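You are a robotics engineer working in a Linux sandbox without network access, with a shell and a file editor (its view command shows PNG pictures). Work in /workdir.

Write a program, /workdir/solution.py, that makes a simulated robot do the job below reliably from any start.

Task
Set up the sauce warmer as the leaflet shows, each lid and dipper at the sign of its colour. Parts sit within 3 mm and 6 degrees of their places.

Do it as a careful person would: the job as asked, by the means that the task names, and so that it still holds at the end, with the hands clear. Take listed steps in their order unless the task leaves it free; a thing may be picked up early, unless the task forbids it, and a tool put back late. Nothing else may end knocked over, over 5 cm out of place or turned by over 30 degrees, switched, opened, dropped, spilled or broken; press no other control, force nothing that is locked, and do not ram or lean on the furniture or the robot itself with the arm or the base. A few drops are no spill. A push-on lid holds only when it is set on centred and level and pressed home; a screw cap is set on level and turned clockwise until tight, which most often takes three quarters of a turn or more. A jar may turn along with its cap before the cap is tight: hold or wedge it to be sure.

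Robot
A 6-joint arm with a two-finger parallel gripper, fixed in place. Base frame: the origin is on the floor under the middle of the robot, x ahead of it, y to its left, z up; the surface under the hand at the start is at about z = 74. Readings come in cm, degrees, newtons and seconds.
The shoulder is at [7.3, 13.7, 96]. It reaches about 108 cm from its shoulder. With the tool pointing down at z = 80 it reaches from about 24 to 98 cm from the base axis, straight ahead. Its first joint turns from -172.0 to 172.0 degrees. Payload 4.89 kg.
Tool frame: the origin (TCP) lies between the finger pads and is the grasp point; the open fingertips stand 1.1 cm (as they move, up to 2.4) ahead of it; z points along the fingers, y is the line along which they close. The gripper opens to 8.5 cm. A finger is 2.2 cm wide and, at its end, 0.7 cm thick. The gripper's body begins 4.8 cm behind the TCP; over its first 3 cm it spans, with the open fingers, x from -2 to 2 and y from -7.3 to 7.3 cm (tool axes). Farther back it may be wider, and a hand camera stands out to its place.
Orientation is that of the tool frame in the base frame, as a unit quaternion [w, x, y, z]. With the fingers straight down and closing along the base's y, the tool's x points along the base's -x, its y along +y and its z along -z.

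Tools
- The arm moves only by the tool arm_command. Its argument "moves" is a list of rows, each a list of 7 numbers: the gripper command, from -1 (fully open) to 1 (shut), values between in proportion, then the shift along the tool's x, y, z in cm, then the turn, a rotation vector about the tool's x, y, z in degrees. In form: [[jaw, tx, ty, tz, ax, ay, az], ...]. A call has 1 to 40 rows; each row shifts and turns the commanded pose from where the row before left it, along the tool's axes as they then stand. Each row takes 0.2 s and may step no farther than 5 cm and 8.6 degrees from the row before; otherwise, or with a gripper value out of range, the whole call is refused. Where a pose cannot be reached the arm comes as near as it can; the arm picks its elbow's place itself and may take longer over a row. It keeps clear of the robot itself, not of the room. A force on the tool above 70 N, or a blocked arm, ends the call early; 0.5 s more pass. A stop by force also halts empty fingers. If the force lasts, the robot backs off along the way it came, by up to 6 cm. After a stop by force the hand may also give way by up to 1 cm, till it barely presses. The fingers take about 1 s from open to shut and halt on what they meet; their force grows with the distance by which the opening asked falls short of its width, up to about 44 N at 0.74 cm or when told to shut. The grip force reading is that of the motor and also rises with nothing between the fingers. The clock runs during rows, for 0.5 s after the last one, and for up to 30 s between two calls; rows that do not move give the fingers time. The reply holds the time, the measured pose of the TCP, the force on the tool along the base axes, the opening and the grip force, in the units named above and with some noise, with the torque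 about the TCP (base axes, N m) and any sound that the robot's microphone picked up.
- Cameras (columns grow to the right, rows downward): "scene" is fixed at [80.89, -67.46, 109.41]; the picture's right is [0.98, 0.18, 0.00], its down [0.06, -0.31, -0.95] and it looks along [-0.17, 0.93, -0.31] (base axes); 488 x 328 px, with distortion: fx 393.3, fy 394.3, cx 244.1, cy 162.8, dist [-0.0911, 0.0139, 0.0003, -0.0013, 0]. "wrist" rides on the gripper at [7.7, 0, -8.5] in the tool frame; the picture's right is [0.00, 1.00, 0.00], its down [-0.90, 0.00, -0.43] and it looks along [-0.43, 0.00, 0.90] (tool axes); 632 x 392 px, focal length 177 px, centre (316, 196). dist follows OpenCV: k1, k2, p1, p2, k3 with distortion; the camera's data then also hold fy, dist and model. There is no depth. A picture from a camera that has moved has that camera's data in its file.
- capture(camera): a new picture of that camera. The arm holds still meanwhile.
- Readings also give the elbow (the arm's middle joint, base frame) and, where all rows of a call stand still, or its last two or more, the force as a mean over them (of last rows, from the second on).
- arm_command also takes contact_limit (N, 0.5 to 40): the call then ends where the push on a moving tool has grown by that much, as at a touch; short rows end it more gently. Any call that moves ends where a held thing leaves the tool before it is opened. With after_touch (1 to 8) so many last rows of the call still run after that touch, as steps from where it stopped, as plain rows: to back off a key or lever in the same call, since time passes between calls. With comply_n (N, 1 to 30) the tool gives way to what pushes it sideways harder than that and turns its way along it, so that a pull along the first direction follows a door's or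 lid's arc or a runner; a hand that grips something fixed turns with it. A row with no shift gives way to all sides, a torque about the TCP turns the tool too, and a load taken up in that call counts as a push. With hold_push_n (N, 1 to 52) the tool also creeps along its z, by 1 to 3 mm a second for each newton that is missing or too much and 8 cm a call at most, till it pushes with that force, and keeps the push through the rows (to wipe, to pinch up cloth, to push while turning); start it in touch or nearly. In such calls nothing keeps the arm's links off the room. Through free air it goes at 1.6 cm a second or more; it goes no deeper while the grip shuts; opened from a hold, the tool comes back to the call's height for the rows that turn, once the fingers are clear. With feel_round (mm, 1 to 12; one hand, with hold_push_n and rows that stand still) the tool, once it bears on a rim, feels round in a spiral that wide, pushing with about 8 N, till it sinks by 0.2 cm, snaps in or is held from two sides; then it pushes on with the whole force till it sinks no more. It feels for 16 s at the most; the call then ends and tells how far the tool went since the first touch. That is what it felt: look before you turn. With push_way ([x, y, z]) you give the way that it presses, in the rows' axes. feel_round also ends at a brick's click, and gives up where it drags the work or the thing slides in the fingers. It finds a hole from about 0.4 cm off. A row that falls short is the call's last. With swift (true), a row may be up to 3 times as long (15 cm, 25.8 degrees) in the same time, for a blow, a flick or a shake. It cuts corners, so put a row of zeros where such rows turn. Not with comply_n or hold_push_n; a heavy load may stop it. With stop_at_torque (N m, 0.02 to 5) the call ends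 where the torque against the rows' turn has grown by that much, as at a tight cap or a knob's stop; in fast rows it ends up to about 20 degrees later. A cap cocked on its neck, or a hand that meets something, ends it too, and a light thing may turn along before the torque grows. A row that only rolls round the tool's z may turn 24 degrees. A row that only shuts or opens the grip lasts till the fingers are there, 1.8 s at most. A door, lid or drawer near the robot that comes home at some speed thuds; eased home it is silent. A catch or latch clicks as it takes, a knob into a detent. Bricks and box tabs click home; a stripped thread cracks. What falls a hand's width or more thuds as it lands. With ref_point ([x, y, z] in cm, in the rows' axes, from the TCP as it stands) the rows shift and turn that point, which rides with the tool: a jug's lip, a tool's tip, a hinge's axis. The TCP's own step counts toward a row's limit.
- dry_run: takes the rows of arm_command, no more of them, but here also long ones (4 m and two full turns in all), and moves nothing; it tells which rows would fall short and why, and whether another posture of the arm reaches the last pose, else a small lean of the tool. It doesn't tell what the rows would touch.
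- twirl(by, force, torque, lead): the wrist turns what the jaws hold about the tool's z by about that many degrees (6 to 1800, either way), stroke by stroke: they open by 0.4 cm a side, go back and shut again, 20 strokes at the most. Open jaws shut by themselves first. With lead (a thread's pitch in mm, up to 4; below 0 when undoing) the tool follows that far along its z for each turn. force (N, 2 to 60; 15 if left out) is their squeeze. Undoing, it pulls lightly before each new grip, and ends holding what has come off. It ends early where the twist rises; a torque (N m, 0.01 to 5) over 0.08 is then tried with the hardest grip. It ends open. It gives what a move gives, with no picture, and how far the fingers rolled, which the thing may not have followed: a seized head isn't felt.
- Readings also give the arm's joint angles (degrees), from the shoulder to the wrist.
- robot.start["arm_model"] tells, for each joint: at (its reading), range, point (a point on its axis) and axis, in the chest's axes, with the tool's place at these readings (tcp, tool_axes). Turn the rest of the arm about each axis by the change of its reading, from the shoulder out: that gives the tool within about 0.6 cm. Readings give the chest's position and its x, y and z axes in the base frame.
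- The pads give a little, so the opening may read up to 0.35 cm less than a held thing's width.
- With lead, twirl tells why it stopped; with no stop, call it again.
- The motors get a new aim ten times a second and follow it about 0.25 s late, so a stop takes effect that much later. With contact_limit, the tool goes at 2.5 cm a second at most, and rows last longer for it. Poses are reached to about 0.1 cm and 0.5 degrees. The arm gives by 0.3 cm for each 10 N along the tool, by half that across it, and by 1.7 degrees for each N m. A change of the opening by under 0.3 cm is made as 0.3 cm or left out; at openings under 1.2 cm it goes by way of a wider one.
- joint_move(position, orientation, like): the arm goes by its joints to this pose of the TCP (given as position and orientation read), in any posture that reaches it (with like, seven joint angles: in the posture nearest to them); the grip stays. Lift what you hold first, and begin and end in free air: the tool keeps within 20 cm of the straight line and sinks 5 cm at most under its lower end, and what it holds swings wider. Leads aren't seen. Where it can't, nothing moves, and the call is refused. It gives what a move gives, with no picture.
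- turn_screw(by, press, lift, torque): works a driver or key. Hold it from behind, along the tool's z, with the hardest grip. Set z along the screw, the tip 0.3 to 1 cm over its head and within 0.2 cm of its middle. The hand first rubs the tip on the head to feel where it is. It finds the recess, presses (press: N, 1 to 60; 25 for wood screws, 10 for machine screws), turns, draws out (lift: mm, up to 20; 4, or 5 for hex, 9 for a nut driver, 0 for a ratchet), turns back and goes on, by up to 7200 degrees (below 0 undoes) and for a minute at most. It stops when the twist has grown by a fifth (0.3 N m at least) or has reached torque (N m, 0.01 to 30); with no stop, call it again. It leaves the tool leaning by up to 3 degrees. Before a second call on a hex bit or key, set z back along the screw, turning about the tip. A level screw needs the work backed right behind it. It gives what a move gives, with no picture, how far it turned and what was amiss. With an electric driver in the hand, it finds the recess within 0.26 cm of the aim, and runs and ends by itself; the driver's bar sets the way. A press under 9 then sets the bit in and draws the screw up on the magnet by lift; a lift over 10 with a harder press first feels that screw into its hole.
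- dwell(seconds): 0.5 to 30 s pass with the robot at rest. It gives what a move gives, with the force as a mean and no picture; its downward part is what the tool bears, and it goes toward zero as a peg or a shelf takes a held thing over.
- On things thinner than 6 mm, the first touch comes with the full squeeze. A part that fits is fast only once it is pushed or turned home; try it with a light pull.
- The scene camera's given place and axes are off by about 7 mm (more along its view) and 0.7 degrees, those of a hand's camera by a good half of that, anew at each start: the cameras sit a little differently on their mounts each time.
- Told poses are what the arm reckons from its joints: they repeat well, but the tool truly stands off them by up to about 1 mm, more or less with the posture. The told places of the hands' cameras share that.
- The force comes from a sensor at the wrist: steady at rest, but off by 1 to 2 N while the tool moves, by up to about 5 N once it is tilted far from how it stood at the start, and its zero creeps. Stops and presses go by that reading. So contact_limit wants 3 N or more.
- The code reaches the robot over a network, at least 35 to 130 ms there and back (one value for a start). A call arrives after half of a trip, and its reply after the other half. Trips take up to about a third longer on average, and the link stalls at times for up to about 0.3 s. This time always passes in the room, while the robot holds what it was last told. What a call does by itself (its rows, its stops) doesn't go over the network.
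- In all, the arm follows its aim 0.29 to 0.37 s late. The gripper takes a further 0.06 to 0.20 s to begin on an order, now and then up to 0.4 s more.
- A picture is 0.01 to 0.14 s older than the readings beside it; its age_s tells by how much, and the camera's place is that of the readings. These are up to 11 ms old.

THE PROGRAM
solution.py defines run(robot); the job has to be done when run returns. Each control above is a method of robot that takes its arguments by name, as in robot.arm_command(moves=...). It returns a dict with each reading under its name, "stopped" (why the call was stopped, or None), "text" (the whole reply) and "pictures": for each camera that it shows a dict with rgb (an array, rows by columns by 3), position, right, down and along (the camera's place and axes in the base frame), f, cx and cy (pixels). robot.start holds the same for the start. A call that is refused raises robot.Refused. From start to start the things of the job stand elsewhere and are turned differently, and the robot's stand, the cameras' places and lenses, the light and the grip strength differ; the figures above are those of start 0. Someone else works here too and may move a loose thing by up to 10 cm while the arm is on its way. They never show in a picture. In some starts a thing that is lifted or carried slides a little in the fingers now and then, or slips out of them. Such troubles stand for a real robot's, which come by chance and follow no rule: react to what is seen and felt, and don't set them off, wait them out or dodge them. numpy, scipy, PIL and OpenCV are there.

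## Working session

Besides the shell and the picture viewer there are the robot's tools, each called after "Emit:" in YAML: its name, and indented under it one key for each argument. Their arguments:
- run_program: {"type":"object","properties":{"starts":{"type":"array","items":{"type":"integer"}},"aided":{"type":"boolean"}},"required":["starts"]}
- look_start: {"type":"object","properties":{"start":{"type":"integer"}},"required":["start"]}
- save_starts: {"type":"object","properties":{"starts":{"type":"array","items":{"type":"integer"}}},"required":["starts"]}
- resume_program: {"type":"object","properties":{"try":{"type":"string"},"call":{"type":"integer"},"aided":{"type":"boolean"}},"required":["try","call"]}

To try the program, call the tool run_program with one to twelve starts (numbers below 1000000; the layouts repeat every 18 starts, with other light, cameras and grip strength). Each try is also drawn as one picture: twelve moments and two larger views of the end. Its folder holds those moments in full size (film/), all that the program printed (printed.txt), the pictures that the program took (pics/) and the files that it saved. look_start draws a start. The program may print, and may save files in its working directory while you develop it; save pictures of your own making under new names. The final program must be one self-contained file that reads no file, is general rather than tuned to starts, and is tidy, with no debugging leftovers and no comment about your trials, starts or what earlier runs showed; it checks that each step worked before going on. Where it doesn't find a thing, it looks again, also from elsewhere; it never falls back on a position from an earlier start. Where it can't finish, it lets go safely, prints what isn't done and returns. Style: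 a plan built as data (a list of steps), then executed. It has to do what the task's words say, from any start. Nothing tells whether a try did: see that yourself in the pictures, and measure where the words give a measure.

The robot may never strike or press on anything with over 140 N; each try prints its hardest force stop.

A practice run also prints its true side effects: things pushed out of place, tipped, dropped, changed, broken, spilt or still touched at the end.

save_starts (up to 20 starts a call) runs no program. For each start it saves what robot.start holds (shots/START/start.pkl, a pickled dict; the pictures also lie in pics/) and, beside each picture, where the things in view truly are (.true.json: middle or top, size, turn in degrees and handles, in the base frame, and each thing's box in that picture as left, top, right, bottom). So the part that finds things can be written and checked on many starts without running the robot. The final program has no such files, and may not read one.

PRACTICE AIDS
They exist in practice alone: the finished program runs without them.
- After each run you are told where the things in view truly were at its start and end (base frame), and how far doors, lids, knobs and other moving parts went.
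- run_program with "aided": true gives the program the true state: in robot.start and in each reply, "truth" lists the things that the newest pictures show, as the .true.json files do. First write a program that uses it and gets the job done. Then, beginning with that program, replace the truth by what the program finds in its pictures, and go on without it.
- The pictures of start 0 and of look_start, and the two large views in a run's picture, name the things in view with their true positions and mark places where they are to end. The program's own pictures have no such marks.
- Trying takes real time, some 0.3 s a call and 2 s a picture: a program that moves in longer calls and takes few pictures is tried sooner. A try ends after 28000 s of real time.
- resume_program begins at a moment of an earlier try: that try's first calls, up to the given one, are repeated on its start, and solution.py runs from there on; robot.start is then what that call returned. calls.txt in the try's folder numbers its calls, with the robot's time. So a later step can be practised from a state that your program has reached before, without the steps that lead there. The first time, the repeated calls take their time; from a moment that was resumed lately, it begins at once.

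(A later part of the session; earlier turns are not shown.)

```bash
cd /workdir; ls; ls src runs; cat build.sh; wc -l src/*
```

```text
__pycache__
ba.py
build.sh
explib.py
fitshape.py
fs2.py
fs3.py
fs4.py
head.py
mm.py
mont.py
ortho.py
pics
runs
shots
solution.py
src
start0
up.py
v
runs:
002_start1
003_start1
004_start1
005_start1
006_start15
007_start1

src:
a_geometry.py
b_parts.py
c_gripper.py
d_vision.py
e_search.py
f_arm.py
t_survey.py
#!/bin/bash
# build.sh [extra files]: concatenates src/[a-s]_*.py and the extras into solution.py
cd /workdir; cat src/[a-s]_*.py "$@" > solution.py; python3 -m py_compile solution.py && wc -l solution.py
  213 src/a_geometry.py
  205 src/b_parts.py
   26 src/c_gripper.py
  138 src/d_vision.py
  146 src/e_search.py
  100 src/f_arm.py
   28 src/t_survey.py
  856 total
```

```bash
cd /workdir; cat src/a_geometry.py src/b_parts.py
```

```text
"""Sets up the sauce warmer as its leaflet shows.

Every part is found by fitting a model of its edges to pictures of the hand camera. A grasp is
chosen that is clear of all other things both where the part lies and where it goes. The part is
looked at again in the hand, lowered into its seat by touch, and checked there.

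Units are cm, degrees and newtons. A pose is a 4 x 4 matrix, in the robot's base frame unless
its name or comment says otherwise.
"""
import functools
import itertools
from dataclasses import dataclass, field

import cv2
import numpy as np
from scipy import ndimage
from scipy.spatial.transform import Rotation


# ---------------------------------------------------------------------------------- geometry

X, Y, Z = np.eye(3)


def shift(*offset):
    pose = np.eye(4)
    pose[:3, 3] = np.ravel(offset)
    return pose


def spin(vector):
    """The turn about a vector by its length in degrees."""
    pose = np.eye(4)
    pose[:3, :3] = cv2.Rodrigues(np.radians(np.asarray(vector, float)))[0]
    return pose


def spin_of(pose):
    return Rotation.from_matrix(pose[:3, :3]).as_rotvec(degrees=True)


def inverse(pose):
    return np.linalg.inv(pose)


def moved(pose, points):
    return np.asarray(points) @ pose[:3, :3].T + pose[:3, 3]


def norm(vectors):
    return np.linalg.norm(vectors, axis=-1)


def unit(vectors):
    return vectors / np.maximum(norm(vectors), 1e-9)[..., None]


def angle_between(a, b):
    return np.degrees(np.arccos(np.clip(unit(a) @ unit(b), -1, 1)))


def swing(a, b):
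    """The shortest turn that takes direction a to direction b, as a vector."""
    return unit(np.cross(a, b)) * angle_between(a, b)


def nudged(pose, offset=(0, 0, 0), turn=(0, 0, 0), about=None):
    """The pose turned about a point (its own origin if none) and shifted, along the base axes."""
    about = pose[:3, 3] if about is None else about
    return shift(about + offset) @ spin(turn) @ shift(-about) @ pose


def heading(pose):
    return np.degrees(np.arctan2(pose[1, 0], pose[0, 0]))


def wrapped(degrees):
    return (degrees + 180) % 360 - 180


def spaced(a, b, step):
    """Points about one step apart along a line, without its ends."""
    a, b = np.asarray(a, float), np.asarray(b, float)
    count = max(1, round(float(norm(b - a)) / step))
    return a + np.outer((np.arange(count) + 0.5) / count, b - a)


def ring(count):
    """Level directions, evenly spread."""
    angles = np.linspace(0, 2 * np.pi, count, endpoint=False)
    return np.c_[np.cos(angles), np.sin(angles), 0 * angles]


class Shape:
    """Boxes and upright cylinders with cuts through them, and the edges and colours they show."""

    def __init__(self, step=0.35):
        self.step = step
        self.solids, self.cuts = [], []     # rows of: middle, half size, whether round
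        self.drums = []                     # round walls, whose outline moves with the view
        self.points, self.tangents = np.zeros((0, 3)), np.zeros((0, 3))
        self.facing = np.zeros((0, 3))      # the side from which alone an edge shows, if any
        self.patches = {}                   # colour: points on the surface

    def edge(self, points, tangents, facing):
        self.points = np.vstack([self.points, points])
        self.tangents = np.vstack([self.tangents, np.broadcast_to(tangents, points.shape)])
        self.facing = np.vstack([self.facing, np.broadcast_to(facing, points.shape)])

    def line(self, *corners, facing=0):
        for a, b in itertools.pairwise(np.array(corners, float)):
            self.edge(spaced(a, b, self.step), unit(b - a), facing)

    def rectangle(self, x, y, length, width, z, facing=0):
        self.line(*[(x + i * length / 2, y + j * width / 2, z)
                    for i, j in ((1, 1), (-1, 1), (-1, -1), (1, -1), (1, 1))], facing=facing)

    def circle(self, x, y, radius, z, facing=0):
        out = ring(4 * round(1.6 * radius / self.step))
        self.edge(out * radius + (x, y, z), np.cross(Z, out), facing)

    def box(self, x, y, length, width, low, high, edges="", cut=False):
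        (self.cuts if cut else self.solids).append(
            (x, y, (low + high) / 2, length / 2, width / 2, (high - low) / 2 + 0.01 * cut, 0))
        for z, facing in self.levels(low, high, edges):
            self.rectangle(x, y, length, width, z, facing)
        if "side" in edges:
            for i, j in itertools.product((-length / 2, length / 2), (-width / 2, width / 2)):
                self.line((x + i, y + j, low), (x + i, y + j, high))

    def cylinder(self, x, y, radius, low, high, edges="", cut=False):
        (self.cuts if cut else self.solids).append(
            (x, y, (low + high) / 2, radius, radius, (high - low) / 2 + 0.01 * cut, 1))
        for z, facing in self.levels(low, high, edges):
            self.circle(x, y, radius, z, facing)
        if "side" in edges:
            self.drums.append((spaced((x, y, low), (x, y, high), self.step), radius))

    @staticmethod
    def levels(low, high, edges):
        """A sheet shows only the outline of the face that is turned to the eye."""
        named = {"top": [(high, 0)], "foot": [(low, 0)], "sheet": [(high, Z), (low, -Z)]}
        return [level for name in edges.split() for level in named.get(name, [])]

    def paint(self, colour, points):
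        self.patches[colour] = np.vstack([self.patches.get(colour, np.zeros((0, 3))), points])

    def edges_from(self, eye):
        """Points and tangents of all edges, hidden or not, for an eye in the shape's frame."""
        shown = ((eye - self.points) * self.facing).sum(1) >= 0
        points, tangents = [self.points[shown]], [self.tangents[shown]]
        for axis, radius in self.drums:
            to_eye = (eye - axis[0]) * (1, 1, 0)
            cos = radius / max(norm(to_eye), 1e-6)
            if cos < 0.9:
                for side in (-1, 1):
                    out = cos * unit(to_eye) + side * np.sqrt(1 - cos ** 2) * np.cross(Z, unit(to_eye))
                    points.append(axis + radius * out)
                    tangents.append(np.tile(Z, (len(axis), 1)))
        return np.vstack(points), np.vstack(tangents)

    @staticmethod
    def crossings(bodies, starts, ways):
        """How far along each ray it enters and leaves each body."""
        bodies = np.array(bodies)
        at, ways = starts[:, None] - bodies[:, :3], np.where(abs(ways) < 1e-7, 1e-7, ways)[:, None]
        half, is_round = bodies[:, 3:6] * np.sign(ways), bodies[:, 6] > 0
        near, far = (-half - at) / ways, (half - at) / ways
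        enter, leave = near.max(-1), far.min(-1)
        a, b = (ways[..., :2] ** 2).sum(-1), (at * ways)[..., :2].sum(-1)
        root = np.sqrt(np.maximum(b * b - a * ((at[..., :2] ** 2).sum(-1) - bodies[:, 3] ** 2), 0))
        return (np.where(is_round, np.maximum(enter, (-b - root) / a), enter),
                np.where(is_round, np.minimum(leave, (-b + root) / a), leave))

    def hides(self, points, eye):
        """Which points the shape hides from an eye, all in the shape's frame."""
        ways = unit(eye - points)
        enter, leave = self.crossings(self.solids, points, ways)
        enter = np.maximum(enter, 0)
        blocked = (leave - enter > 0.06) & (enter < norm(eye - points)[:, None])
        if self.cuts:
            cut_in, cut_out = self.crossings(self.cuts, points, ways)
            blocked &= ~((cut_in[:, None] < enter[..., None] + 0.05)
                         & (cut_out[:, None] > leave[..., None] - 0.05)).any(-1)
        return blocked.any(-1)

    def distance(self, points):
        """How far points in the shape's frame lie outside it (negative inside)."""
        def nearest(bodies):
            best = np.full(len(points), np.inf)
            for body in bodies:
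                at = points - body[:3]
                over = abs(at) - body[3:6]
                if body[6]:
                    over = np.c_[np.hypot(at[:, 0], at[:, 1]) - body[3], over[:, 2]]
                best = np.minimum(best, norm(np.maximum(over, 0)) + np.minimum(over.max(1), 0))
            return best
        return np.maximum(nearest(self.solids), -nearest(self.cuts))

    def bounds(self):
        solids = np.array(self.solids)
        return (solids[:, :3] - solids[:, 3:6]).min(0), (solids[:, :3] + solids[:, 3:6]).max(0)

    def middle(self):
        return np.mean(self.bounds, axis=0)

    def radius(self):
        return norm(self.bounds[1] - self.middle)


# ------------------------------------------------------------------------------------- parts
# A shape's origin is the middle of its foot. The base's x runs along it, its signs are at -y.

BOARD_SIZE = np.array([88.0, 34.0])
BOARD_THICKNESS = 1.0
COLOURS = ("red", "green", "yellow")
PITCH = 9.0                                  # between the three places of the warmer
DECK = 1.8                                   # height of the base's deck
CANDLE_Y, DIPPER_Y, SIGN_Y = -1.0, 6.4, -7.84
PANEL_X, PANEL_HEIGHT = 14.0, 8.0
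PLATE_THICKNESS, RIM_THICKNESS, POT_HEIGHT, LID_PLUG = 0.3, 0.3, 5.2, 0.5
LEAFLET_SIZE = np.array([32.0, 27.6])
LEAFLET_ON_BOARD = shift(0, 19.2, -0.5) @ spin(60 * X)
LEAFLET_KNOBS = [(5.0, 4.4, 0), (8.5, 4.4, 0), (12.0, 4.4, 0)]  # in the drawing from above


def board_shape():
    shape = Shape(step=1.5)
    shape.box(0, 0, *BOARD_SIZE, -BOARD_THICKNESS, 0, "top")
    shape.paint("wood", [(x, y, 0) for x in np.linspace(-42, 42, 15) for y in (-15, -8, 0, 8, 15)])
    shape.paint("grey", [(x, y, 0) for x in np.linspace(-42, 42, 15) for y in (-19, 19)]
                + [(x, y, 0) for x in (-47, 47) for y in np.linspace(-15, 15, 10)])
    return shape


def leaflet_shape():
    shape = Shape(step=1.0)
    shape.box(0, LEAFLET_SIZE[1] / 2, *LEAFLET_SIZE, -0.4, 0, "top")
    return shape


def base_shape():
    shape = Shape(step=0.5)
    shape.box(0, 0, 29.87, 17.47, 0, DECK, "top")
    for x in (-PITCH, 0, PITCH):
        for y, inner, top in ((CANDLE_Y, 2.29, 2.4), (DIPPER_Y, 1.89, 2.95)):
            shape.cylinder(x, y, inner + 0.3, DECK, top, "top foot")
            shape.cylinder(x, y, inner, DECK, top, "foot", cut=True)
            shape.circle(x, y, inner, top - 0.09)
        shape.box(x, SIGN_Y, 5.92, 1.21, DECK, 2.96, "top side foot")
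        shape.box(x, SIGN_Y, 5.34, 0.6, DECK, 2.96, cut=True)
        shape.rectangle(x, SIGN_Y, 5.32, 0.57, 2.8)
    for x in (-PANEL_X, PANEL_X):
        shape.box(x, CANDLE_Y, 1.19, 9.68, DECK, 3.97, "top side foot")
        shape.box(x, CANDLE_Y, 0.64, 9.16, DECK, 3.97, cut=True)
        shape.rectangle(x, CANDLE_Y, 0.62, 9.14, 3.8)
    shape.paint("grey", [(x, y, DECK) for x in (-13, -4.5, 4.5, 13) for y in (-6.5, -3, 2, 5, 8)])
    return shape


def candle_shape():
    shape = Shape(step=0.25)
    shape.cylinder(0, 0, 2.17, 0, 2.18, "sheet side")
    shape.paint("wax", np.vstack([ring(8) * 1.6, ring(4) * 0.7]) + (0, 0, 2.17))
    return shape


def panel_shape():
    shape = Shape(step=0.3)
    shape.box(0, 0, 0.47, 8.98, 0, PANEL_HEIGHT)
    shape.box(0, 0, 0.47, 3.97, PANEL_HEIGHT, 9.14)
    slits = (-2.4, -0.8, 0.8, 2.4)
    for y in slits:
        shape.box(0, y, 0.5, 0.39, 2.83, 6.35, cut=True)
    for side in (-1, 1):
        x = 0.23 * side
        half = [(x, 4.49, 0), (x, 4.49, 7.98), (x, 1.98, 7.98), (x, 1.98, 9.13)]
        shape.line(*half, *[(x, -y, z) for _, y, z in half[::-1]], half[0])
        for y in slits:
            shape.line((x, y - 0.19, 2.84), (x, y - 0.19, 6.34), (x, y + 0.19, 6.34),
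                       (x, y + 0.19, 2.84), (x, y - 0.19, 2.84), facing=side * X)
    shape.paint("grey", [(0, y, z) for y in (-3.8, -1.6, 0, 1.6, 3.8) for z in (6.8, 7.5)]
                + [(0, y, 8.6) for y in (-1.3, 0, 1.3)])
    return shape


def plate_shape():
    shape = Shape(step=0.45)
    shape.box(0, 0, 30.46, 9.43, 0, PLATE_THICKNESS, "sheet")
    for x in (-PITCH, 0, PITCH):
        shape.cylinder(x, 0, 3.7, 0, PLATE_THICKNESS, "sheet", cut=True)
    for x in (-PANEL_X, PANEL_X):
        shape.box(x, 0, 0.65, 4.19, 0, PLATE_THICKNESS, "sheet", cut=True)
    shape.paint("grey", [(x, y, PLATE_THICKNESS) for x in (-13, -4.5, 4.5, 13) for y in (-3.5, 3.5)])
    return shape


def pot_shape():
    shape = Shape(step=0.3)
    shape.cylinder(0, 0, 4.17, POT_HEIGHT - RIM_THICKNESS, POT_HEIGHT - 0.02, "sheet")
    shape.cylinder(0, 0, 3.58, 0, POT_HEIGHT - RIM_THICKNESS, "side")
    shape.cylinder(0, 0, 3.43, 0.15, POT_HEIGHT - 0.02, "top foot", cut=True)
    shape.circle(0, 0, 3.58, 0, facing=-Z)
    shape.paint("grey", np.vstack([ring(12) * 3.8, ring(4) * 2]) + (0, 0, POT_HEIGHT - 0.05))
    return shape


def lid_shape(colour):
    shape = Shape(step=0.25)
    shape.cylinder(0, 0, 3.25, 0, LID_PLUG)
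    shape.cylinder(0, 0, 4.1, LID_PLUG, 0.8, "sheet")
    shape.cylinder(0, 0, 1.06, 0.8, 3.1, "top side foot")
    shape.paint(colour, [(x, y, z) for x, y, _ in ring(4) * 0.6 for z in (1.5, 2.7)])
    shape.paint("grey", ring(12) * 3.5 + (0, 0, 0.8))
    return shape


def dipper_shape(colour):
    """The stem stands on the cup's +y side."""
    shape = Shape(step=0.25)
    shape.cylinder(0, 0, 1.78, 0, 3.0, "top side")
    shape.cylinder(0, 0, 1.62, 0.15, 3.0, cut=True)
    shape.circle(0, 0, 1.78, 0, facing=-Z)
    shape.box(0, 1.5, 0.98, 0.22, 3.05, 10.0, "side")
    shape.box(0, 1.5, 1.48, 1.06, 10.08, 13.92, "top side foot")
    shape.paint(colour, [(x, 1.5, z) for x in (-0.35, 0.35) for z in (10.7, 11.6, 12.5, 13.4)])
    return shape


def sign_shape(colour):
    shape = Shape(step=0.25)
    shape.box(0, 0, 5.14, 0.47, 0, 4.38, "top side foot")
    shape.paint(colour, [(x, 0, z) for x in (-2.2, -1.1, 0, 1.1, 2.2) for z in (3.5, 4.0)])
    return shape


def block(length, width, low, high):
    shape = Shape()
    shape.box(0, 0, length, width, low, high)
    return shape


@dataclass(frozen=True, eq=False)
class Grasp:
    """A way to hold a part: the tool's pose in the part's frame."""
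    tool: np.ndarray
    width: float
    cost: float
    sidle: float = 0.0      # the fingers come in from this far along the tool's x


def grasps(point, closing, width, leans, depths, approach=-Z, cost=0.0, sidle=0.0):
    """Grasps at a point, leaning about the closing line, with the tips some depth past the point."""
    axes = np.eye(4)
    axes[:3, :3] = np.c_[np.cross(closing, approach), closing, approach]
    return [Grasp(shift(point) @ axes @ spin(lean * Y) @ shift(0, 0, depth - fingertip(width)), width,
                  cost + abs(lean) / 25 + 0.5 * rank, sidle)
            for lean in leans for rank, depth in enumerate(depths)]


def either_way(*angles):
    return sorted({sign * angle for angle in angles for sign in (-1, 1)})


@dataclass(frozen=True, eq=False)
class Kind:
    name: str
    shape: Shape
    symmetry: int           # so many turns about its z leave it the same; 0 if it is round
    rests: tuple            # (turn, height of its origin): how it may lie on a level surface
    tumbles: tuple = ()     # the same for ways it lies only after a fall
    grasps: tuple = ()
    stand: Shape = None     # what holds it on the board at the start
    entry: float = 0.0      # how deep it goes into its seat


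UPRIGHT = (0 * X, 0.0)


def make_kinds():
    lying = [(spin_of(spin(92 * X) @ spin(roll * Z)), 1.75) for roll in (0, 90, 180, 270)]
    kinds = [
        Kind("base", base_shape(), 1, (UPRIGHT,)),
        Kind("candle", candle_shape(), 0, (UPRIGHT, (19 * X, -0.35)),
             ((180 * X, 2.2), (90 * X, 2.2)),
             grasps((0, 0, 1.65), Y, 4.38, either_way(0, 12, 24, 36, 48, 60), (0.8, 0.45)),
             entry=0.6),
        Kind("panel", panel_shape(), 2, (UPRIGHT,), ((90 * Y, 0.25),),
             sum((grasps((0, y, z), side * X, 0.5, either_way(0, 15, 30, 45), (1.5,), cost=abs(y) / 2)
                  for y, z in ((0, 8.0), (-2.8, 7.0), (2.8, 7.0)) for side in (-1, 1)), []),
             block(1.3, 9.9, 0, 1.6), entry=2.2),
        Kind("plate", plate_shape(), 2, ((0 * X, 1.7),), (UPRIGHT,),
             sum((grasps((x, 0, 0.15), side * X, 1.95, either_way(0, 15), (1.2,))
                  for x in (-PITCH / 2, PITCH / 2) for side in (-1, 1)), []),
             entry=1.2),
        Kind("pot", pot_shape(), 0, (UPRIGHT, (15 * X, -0.3)), ((180 * X, 5.2), (97 * X, 4.2)),
             sum((grasps((0, 0, 5.05), Y, 8.3, either_way(0, 12, 24), (0.9,), sidle=sidle)
                  for sidle in (-3.0, 3.0)), []),
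             entry=4.9)]
    for colour in COLOURS:
        kinds += [
            Kind(f"{colour} lid", lid_shape(colour), 0, (UPRIGHT, (16 * X, -0.25)),
                 ((141 * X, 3.15), (180 * X, 3.2)),
                 grasps((0, 0, 2.3), Y, 2.2, either_way(0, 12, 24, 36, 48), (1.15, 0.7)), entry=0.5),
            Kind(f"{colour} dipper", dipper_shape(colour), 1, (UPRIGHT, *lying), (),
                 sum((grasps((0, 1.5, 12.2), closing, width, either_way(0, 15, 30, 45, 60), (1.5,), cost=cost)
                      for way, width, cost in ((Y, 1.2, 0), (X, 1.6, 0.3)) for closing in (-way, way)), []),
                 entry=1.2),
            Kind(f"{colour} sign", sign_shape(colour), 2, (UPRIGHT,), ((90 * X, 0.25),),
                 sum((grasps((0, 0, 3.4), closing, width, either_way(0, 12, 24, 36, 48), (1.4, 0.9))
                      for way, width in ((Y, 0.5), (X, 5.2)) for closing in (-way, way)), []),
                 block(6.1, 1.3, 0, 1.25), entry=1.2)]
    return {kind.name: kind for kind in kinds}
```

```bash
cd /workdir; cat src/c_gripper.py src/d_vision.py src/e_search.py
```

```text
# ----------------------------------------------------------------------------------- gripper

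FULL_OPENING = 8.5
CAMERA_IN_TOOL = shift(7.65, 0, -8.6) @ spin(-25.46 * Y) @ spin(90 * Z)


def fingertip(opening):
    """How far ahead of the TCP the fingertips stand."""
    return np.sqrt(5.715 ** 2 - (opening / 2 - 0.6) ** 2) - 3.265


def finger_blocks(opening):
    """The fingers, their links and the palm as convex blocks: (outline in y and z, half of x)."""
    y, z = opening / 2, fingertip(opening)
    elbow = (6.4 + 0.17 * y, -6.0 - 0.7 * y)
    right = [([(y, z), (y + 0.75, z), (y + 0.75, z - 3.8), (y, z - 3.8)], 1.1),
             ([(y + 0.7, z - 0.6), (y + 1.4, z - 0.8), (y + 1.45, z - 4.4), (y + 0.7, z - 4.4)], 1.0),
             ([(y + 0.1, z - 3.9), (y + 1.5, z - 3.8), (y + 1.5, z - 5.0), (1.9, -8.6), (0.6, -7.8),
               (y - 0.1, z - 4.6)], 1.95),
             ([(y + 1.4, z - 4.2), (y + 3.0, z - 4.2), (y + 3.45, z - 4.8), elbow,
               (elbow[0] - 0.6, elbow[1] - 1.2), (3.0, -9.8), (y + 1.4, z - 5.4)], 1.4)]
    left = [([(-a, b) for a, b in outline], half) for outline, half in right]
    palm = [(1.6, -4.9), (3.0, -6.0), (4.3, -9.0), (3.8, -10.5)]
    return right + left + [(palm + [(-a, b) for a, b in palm[::-1]], 1.9)]


# ------------------------------------------------------------------------------------ vision

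def ramp(values, zero, one):
    return np.clip((values - zero) / (one - zero), 0, 1)


def sample(image, pixels):
    """Interpolated values of an image at an array of pixels of shape (n, m, 2)."""
    return cv2.remap(image, pixels.astype(np.float32), None, cv2.INTER_LINEAR,
                     borderMode=cv2.BORDER_REPLICATE)


class Mount:
    """How the hand camera truly sits, as a pose in the frame of the camera as it is told."""

    def __init__(self):
        self.pose = np.eye(4)


class View:
    """One picture of the hand camera."""

    def __init__(self, picture, opening, mount):
        self.rgb, self.mount = picture["rgb"], mount
        self.focal, self.centre = picture["f"], np.array([picture["cx"], picture["cy"]]) - 0.5
        self.told = shift(picture["position"])
        axes = np.c_[picture["right"], picture["down"], picture["along"]]
        self.told[:3, :3] = Rotation.from_matrix(axes).as_matrix()
        self.free = self.mask_gripper(opening)

    def mask_gripper(self, opening):
        mask = np.zeros(self.rgb.shape[:2], np.uint8)
        to_camera = inverse(CAMERA_IN_TOOL @ self.mount.pose)
        for outline, half in finger_blocks(opening):
            corners = moved(to_camera, [(x, y, z) for y, z in outline for x in (-half, half)])
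            pixels = corners[:, :2] / np.maximum(corners[:, 2:], 0.5) * self.focal + self.centre
            cv2.fillConvexPoly(mask, cv2.convexHull(np.int32(pixels.round())), 1)
        mask[[0, -1]] = mask[:, [0, -1]] = 1
        return ndimage.distance_transform_edt(mask == 0).astype(np.float32)

    @property
    def camera(self):
        return self.told @ self.mount.pose

    @property
    def eye(self):
        return self.camera[:3, 3]

    def tones(self):
        """The picture, smoothed, with edges in shade about as strong as edges in light."""
        smooth = cv2.GaussianBlur(self.rgb.astype(np.float32), (0, 0), 0.55)
        return np.log(smooth + 0.25 * np.median(smooth))

    def colours(self):
        """For each colour, how well each pixel fits it."""
        smooth = cv2.GaussianBlur(self.rgb.astype(np.float32) / 255, (0, 0), 0.7)
        hue, strength, light = cv2.split(cv2.cvtColor(smooth, cv2.COLOR_RGB2HSV))

        def hued(middle, half):
            return ramp(abs(wrapped(hue - middle)), half + 5, half) * ramp(light, 0.06, 0.12)
        return {"red": hued(0, 12) * ramp(strength, 0.4, 0.55),
                "green": hued(130, 35) * ramp(strength, 0.25, 0.4),
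                "yellow": hued(46, 7) * ramp(strength, 0.6, 0.72),
                "wood": hued(37, 9) * ramp(strength, 0.22, 0.32),
                "grey": ramp(strength, 0.38, 0.24),
                "wax": ramp(strength, 0.42, 0.3) * hued(50, 35) * ramp(light / np.median(light), 0.9, 1.2)}

    def project(self, points):
        """Pixels and depths of points."""
        local = moved(inverse(self.camera), points)
        depth = np.maximum(local[..., 2], 0.01)
        return local[..., :2] / depth[..., None] * self.focal + self.centre, depth

    def shows(self, pixels, margin=4):
        """Which pixels lie in the picture and off the gripper."""
        column = np.clip(pixels[..., 0].round(), 0, self.free.shape[1] - 1).astype(int)
        row = np.clip(pixels[..., 1].round(), 0, self.free.shape[0] - 1).astype(int)
        return self.free[row, column] > margin

    def sees(self, points, bodies):
        """Which points are in the picture and not behind any of the (shape, pose) bodies."""
        seen, eye = self.shows(self.project(points)[0]), self.eye
        ways = unit(points - eye)
        for shape, pose in bodies:
            to_body = moved(pose, shape.middle) - eye
            near = seen & (norm(np.cross(ways, to_body)) < shape.radius)
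            if near.any():
                to_shape = inverse(pose)
                seen[near] = ~shape.hides(moved(to_shape, points[near]), moved(to_shape, eye))
        return seen

    def edges_of(self, shape, pose, others):
        """The visible edge points of a shape and their tangents, in the shape's frame."""
        points, tangents = shape.edges_from(moved(inverse(pose), self.eye))
        placed = moved(pose, points)
        keep = norm(np.cross(unit(placed - self.eye), tangents @ pose[:3, :3].T)) > 0.25
        keep &= self.sees(placed, [(shape, pose), *others])
        return points[keep], tangents[keep]

    def measure(self, points, tangents, reach):
        """Looks across modelled edges for the picture's edges, as far as reach pixels.

        Gives for each point the offset found in pixels, how clear the edge is (0 to 1), and how
        fast the point's pixel crosses the edge when the point shifts along the base axes.
        """
        pixels, depth = self.project(points)
        along = unit(self.project(points + 0.05 * tangents)[0] - pixels)
        across = np.c_[-along[:, 1], along[:, 0]]
        steps = np.arange(-round(2 * reach) - 2, round(2 * reach) + 3) / 2
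        lines = pixels[:, None] + steps[:, None] * across[:, None]
        before, middle, after = (sample(self.tones, lines + side * along[:, None])
                                 for side in (-1.2, 0, 1.2))
        profile = (before + middle + after) / 3
        slope = norm(profile[:, 2:] - profile[:, :-2])
        drift = norm(after - before)[:, 1:-1] / 2.4
        steps = steps[1:-1]
        peak = (slope[:, 1:-1] >= slope[:, 2:]) & (slope[:, 1:-1] > slope[:, :-2])
        clear = ramp(slope, 0.02, 0.1) * ramp(drift / (slope + 1e-6), 0.55, 0.25)
        merit = peak * (clear * np.sqrt(slope) * np.exp(-(steps / reach) ** 2))[:, 1:-1]
        rows, best = np.arange(len(points)), merit.argmax(1) + 1
        a, b, c = (slope[rows, best + k] for k in (-1, 0, 1))
        offset = steps[best] + 0.25 * np.clip((a - c) / np.minimum(a - 2 * b + c, -1e-9), -1, 1)
        rate = np.c_[across * self.focal, -(across * (pixels - self.centre)).sum(1)] / depth[:, None]
        return offset, clear[rows, best] * (merit.max(1) > 0), rate @ self.camera[:3, :3].T


def edge_equations(view, shape, pose, edges, reach):
    """Weighted equations for a small shift and turn of a shape about its middle, from one view."""
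    points = moved(pose, edges[0])
    offset, clear, rate = view.measure(points, edges[1] @ pose[:3, :3].T, reach)
    weight = np.sqrt(clear / (1 + (offset / (0.4 * reach)) ** 2))
    rate = rate * weight[:, None]
    arms = points - moved(pose, shape.middle)
    return np.c_[rate, np.radians(np.cross(arms, rate))], offset * weight, points


def fit(shape, pose, views, others=(), give=(1, 1, 1, 10, 10, 10), reaches=(4, 3, 2, 1.5, 1.2),
        axes=np.eye(3)):
    """The pose near the given one at which the shape's edges meet those of the pictures.

    give tells how far it may be expected to shift and turn along and about the axes.
    """
    frame = np.kron(np.eye(2), axes)
    stiffness = frame @ np.diag(1 / np.square(give, dtype=float)) @ frame.T
    total = np.zeros(6)
    for reach in reaches:
        edges = [view.edges_of(shape, pose, others) for view in views]
        for _ in range(3):
            matrix, vector = stiffness.copy(), -stiffness @ total
            for view, seen in zip(views, edges):
                if len(seen[0]):
                    rows, offsets, _ = edge_equations(view, shape, pose, seen, reach)
                    matrix += rows.T @ rows / reach
                    vector += rows.T @ offsets / reach
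            step = np.linalg.solve(matrix, vector)
            total += step
            pose = nudged(pose, step[:3], step[3:], moved(pose, shape.middle))
    return pose


def match(shape, pose, views, others=()):
    """How well the pictures bear out a shape at a pose (0 to 1), and how much of it they show."""
    met, count, agreed = 0.0, 0, {colour: [] for colour in shape.patches}
    for view in views:
        points, tangents = view.edges_of(shape, pose, others)
        if len(points):
            offset, clear, _ = view.measure(moved(pose, points), tangents @ pose[:3, :3].T, 1.5)
            met += (clear * ramp(abs(offset), 1.4, 0.6)).sum()
            count += len(points)
        for colour, patch in shape.patches.items():
            patch = moved(pose, patch)
            patch = patch[view.sees(patch, others)]
            if len(patch):
                agreed[colour] += list(sample(view.colours[colour], view.project(patch)[0][None])[0])
    coloured = min((np.mean(values) for values in agreed.values() if values), default=1.0)
    return met / max(count, 1) * ramp(coloured, 0.15, 0.65), count / len(shape.points)


def calibrate(mount, shape, pose, views):
    """Finds how the camera sits on the hand from views of one shape; gives the shape's pose."""
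    stiffness = np.diag(1 / np.square([3, 3, 3, 1, 1, 10] + [0.5] * 6))
    for reach in (7, 6, 5, 4, 3, 2, 1.5, 1.2, 1.2):
        edges = [view.edges_of(shape, pose, ()) for view in views]
        for _ in range(4):
            matrix, vector = stiffness.copy(), np.zeros(12)
            for view, seen in zip(views, edges):
                rows, offsets, points = edge_equations(view, shape, pose, seen, reach)
                axes, rate = view.camera[:3, :3], rows[:, :3]
                rows = np.c_[rows, -rate @ axes, -np.radians(np.cross(points - view.eye, rate)) @ axes]
                matrix += rows.T @ rows
                vector += rows.T @ offsets
            step = np.linalg.solve(matrix, vector)
            pose = nudged(pose, step[:3], step[3:6], moved(pose, shape.middle))
            mount.pose = mount.pose @ shift(step[6:9]) @ spin(step[9:])
    return pose


class Sweep:
    """Level slices through a region, each holding the edges and colours that views see there.

    Only what truly lies in a slice falls on the same cells from all views, so sliding a shape's
    level edges over the slices finds it without a first guess.
    """

    def __init__(self, views, frame, low, high, cell=0.25):
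        self.views, self.frame, self.low, self.cell = views, frame, np.array(low, float), cell
        self.grid = np.stack(np.meshgrid(*[np.arange(a, b, cell) for a, b in zip(low, high)]), -1)
        self.slices = {}

    def slice(self, level):
        if level not in self.slices:
            height = np.full_like(self.grid[..., :1], 2 * level * self.cell)
            points = moved(self.frame, np.concatenate([self.grid, height], -1))
            sums, weights = {}, 0
            for view in self.views:
                pixels, _ = view.project(points)
                ways = points - view.eye
                weight = np.float32(view.shows(pixels) * (30 * ways[..., 2] / norm(ways) ** 2) ** 4)
                tones = sample(view.tones, pixels)
                dx, dy = (cv2.Sobel(tones, -1, *order, scale=1 / 8) for order in ((1, 0), (0, 1)))
                xx, yy, xy = (np.einsum("ijk,ijk->ij", a, b) for a, b in ((dx, dx), (dy, dy), (dx, dy)))
                layers = {name: sample(image, pixels) for name, image in view.colours.items()}
                layers.update(cos=(xx - yy) / (xx + yy + 0.003), sin=2 * xy / (xx + yy + 0.003))
                for name, layer in layers.items():
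                    sums[name] = sums.get(name, 0) + layer * weight
                weights += weight
            self.slices[level] = {name: cv2.GaussianBlur(layer / (weights + 0.03), (0, 0), 0.6)
                                  .astype(np.float16) for name, layer in sums.items()}
        return self.slices[level]

    def gather(self, points, names, weights):
        """For each cell, the mean of weighted layers at the points, laid out from that cell."""
        total = np.zeros(self.grid.shape[:2], np.float32)
        cells = np.rint(points / self.cell / (1, 1, 2)).astype(int)
        for level in np.unique(cells[:, 2]):
            here = cells[:, 2] == level
            low = np.minimum(cells[here, :2].min(0), 0)
            for name, weight in zip(names, weights):
                kernel = np.zeros((np.maximum(cells[here, :2].max(0), 0) - low + 1)[::-1], np.float32)
                np.add.at(kernel, tuple((cells[here, :2] - low).T[::-1]), weight[here])
                total += cv2.filter2D(np.float32(self.slice(level)[name]), -1, kernel,
                                      anchor=tuple(-low), borderType=cv2.BORDER_CONSTANT)
        return total / len(points)

    def score(self, shape, lie):
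        """The score at each cell for a shape that lies in a given way over it."""
        eye = moved(inverse(lie), 500 * Z)
        points, tangents = shape.edges_from(eye)
        tangents = tangents @ lie[:3, :3].T
        keep = (abs(tangents[:, 2]) < 0.7) & ~shape.hides(points, eye)
        doubled = 2 * np.arctan2(tangents[keep, 1], tangents[keep, 0])
        edges = self.gather(moved(lie, points[keep]), ("cos", "sin"), (-np.cos(doubled), -np.sin(doubled)))
        coloured = [self.gather(moved(lie, patch), (colour,), np.ones((1, len(patch))))
                    for colour, patch in shape.patches.items()]
        return (edges + 0.15) * np.min(coloured, axis=0)

    def guesses(self, shape, lies, count):
        """The likeliest poses of a shape: the best way for it to lie at each of the best places."""
        best, which = np.zeros(self.grid.shape[:2], np.float32), np.zeros(self.grid.shape[:2], int)
        for index, lie in enumerate(lies):
            score = self.score(shape, lie)
            which[score > best] = index
            best = np.maximum(best, score)
        rows, columns = np.nonzero((best == ndimage.maximum_filter(best, 7)) & (best > 0.05))
        order = np.argsort(-best[rows, columns])[:count]
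        return [self.frame @ shift(*self.grid[row, column], 0) @ lies[which[row, column]]
                for row, column in zip(rows[order], columns[order])]


def ways_to_lie(kind, rest, height):
    """Poses of a part at rest on a surface, its middle over the origin, turned every way."""
    pose = shift(0, 0, height + rest[1]) @ spin(rest[0])
    pose = shift(-moved(pose, kind.shape.middle) * (1, 1, 0)) @ pose
    upright = abs(pose[2, 2]) > 0.999
    if kind.symmetry == 0:
        turns = [0] if upright else np.arange(0, 360, 30 if pose[2, 2] > 0.9 else 15)
    else:
        span = norm(np.ptp(moved(pose, kind.shape.points)[:, :2], axis=0))
        turns = np.arange(0, 360 / kind.symmetry if upright else 360, min(15, 90 / span))
    return [spin(turn * Z) @ pose for turn in turns]
```

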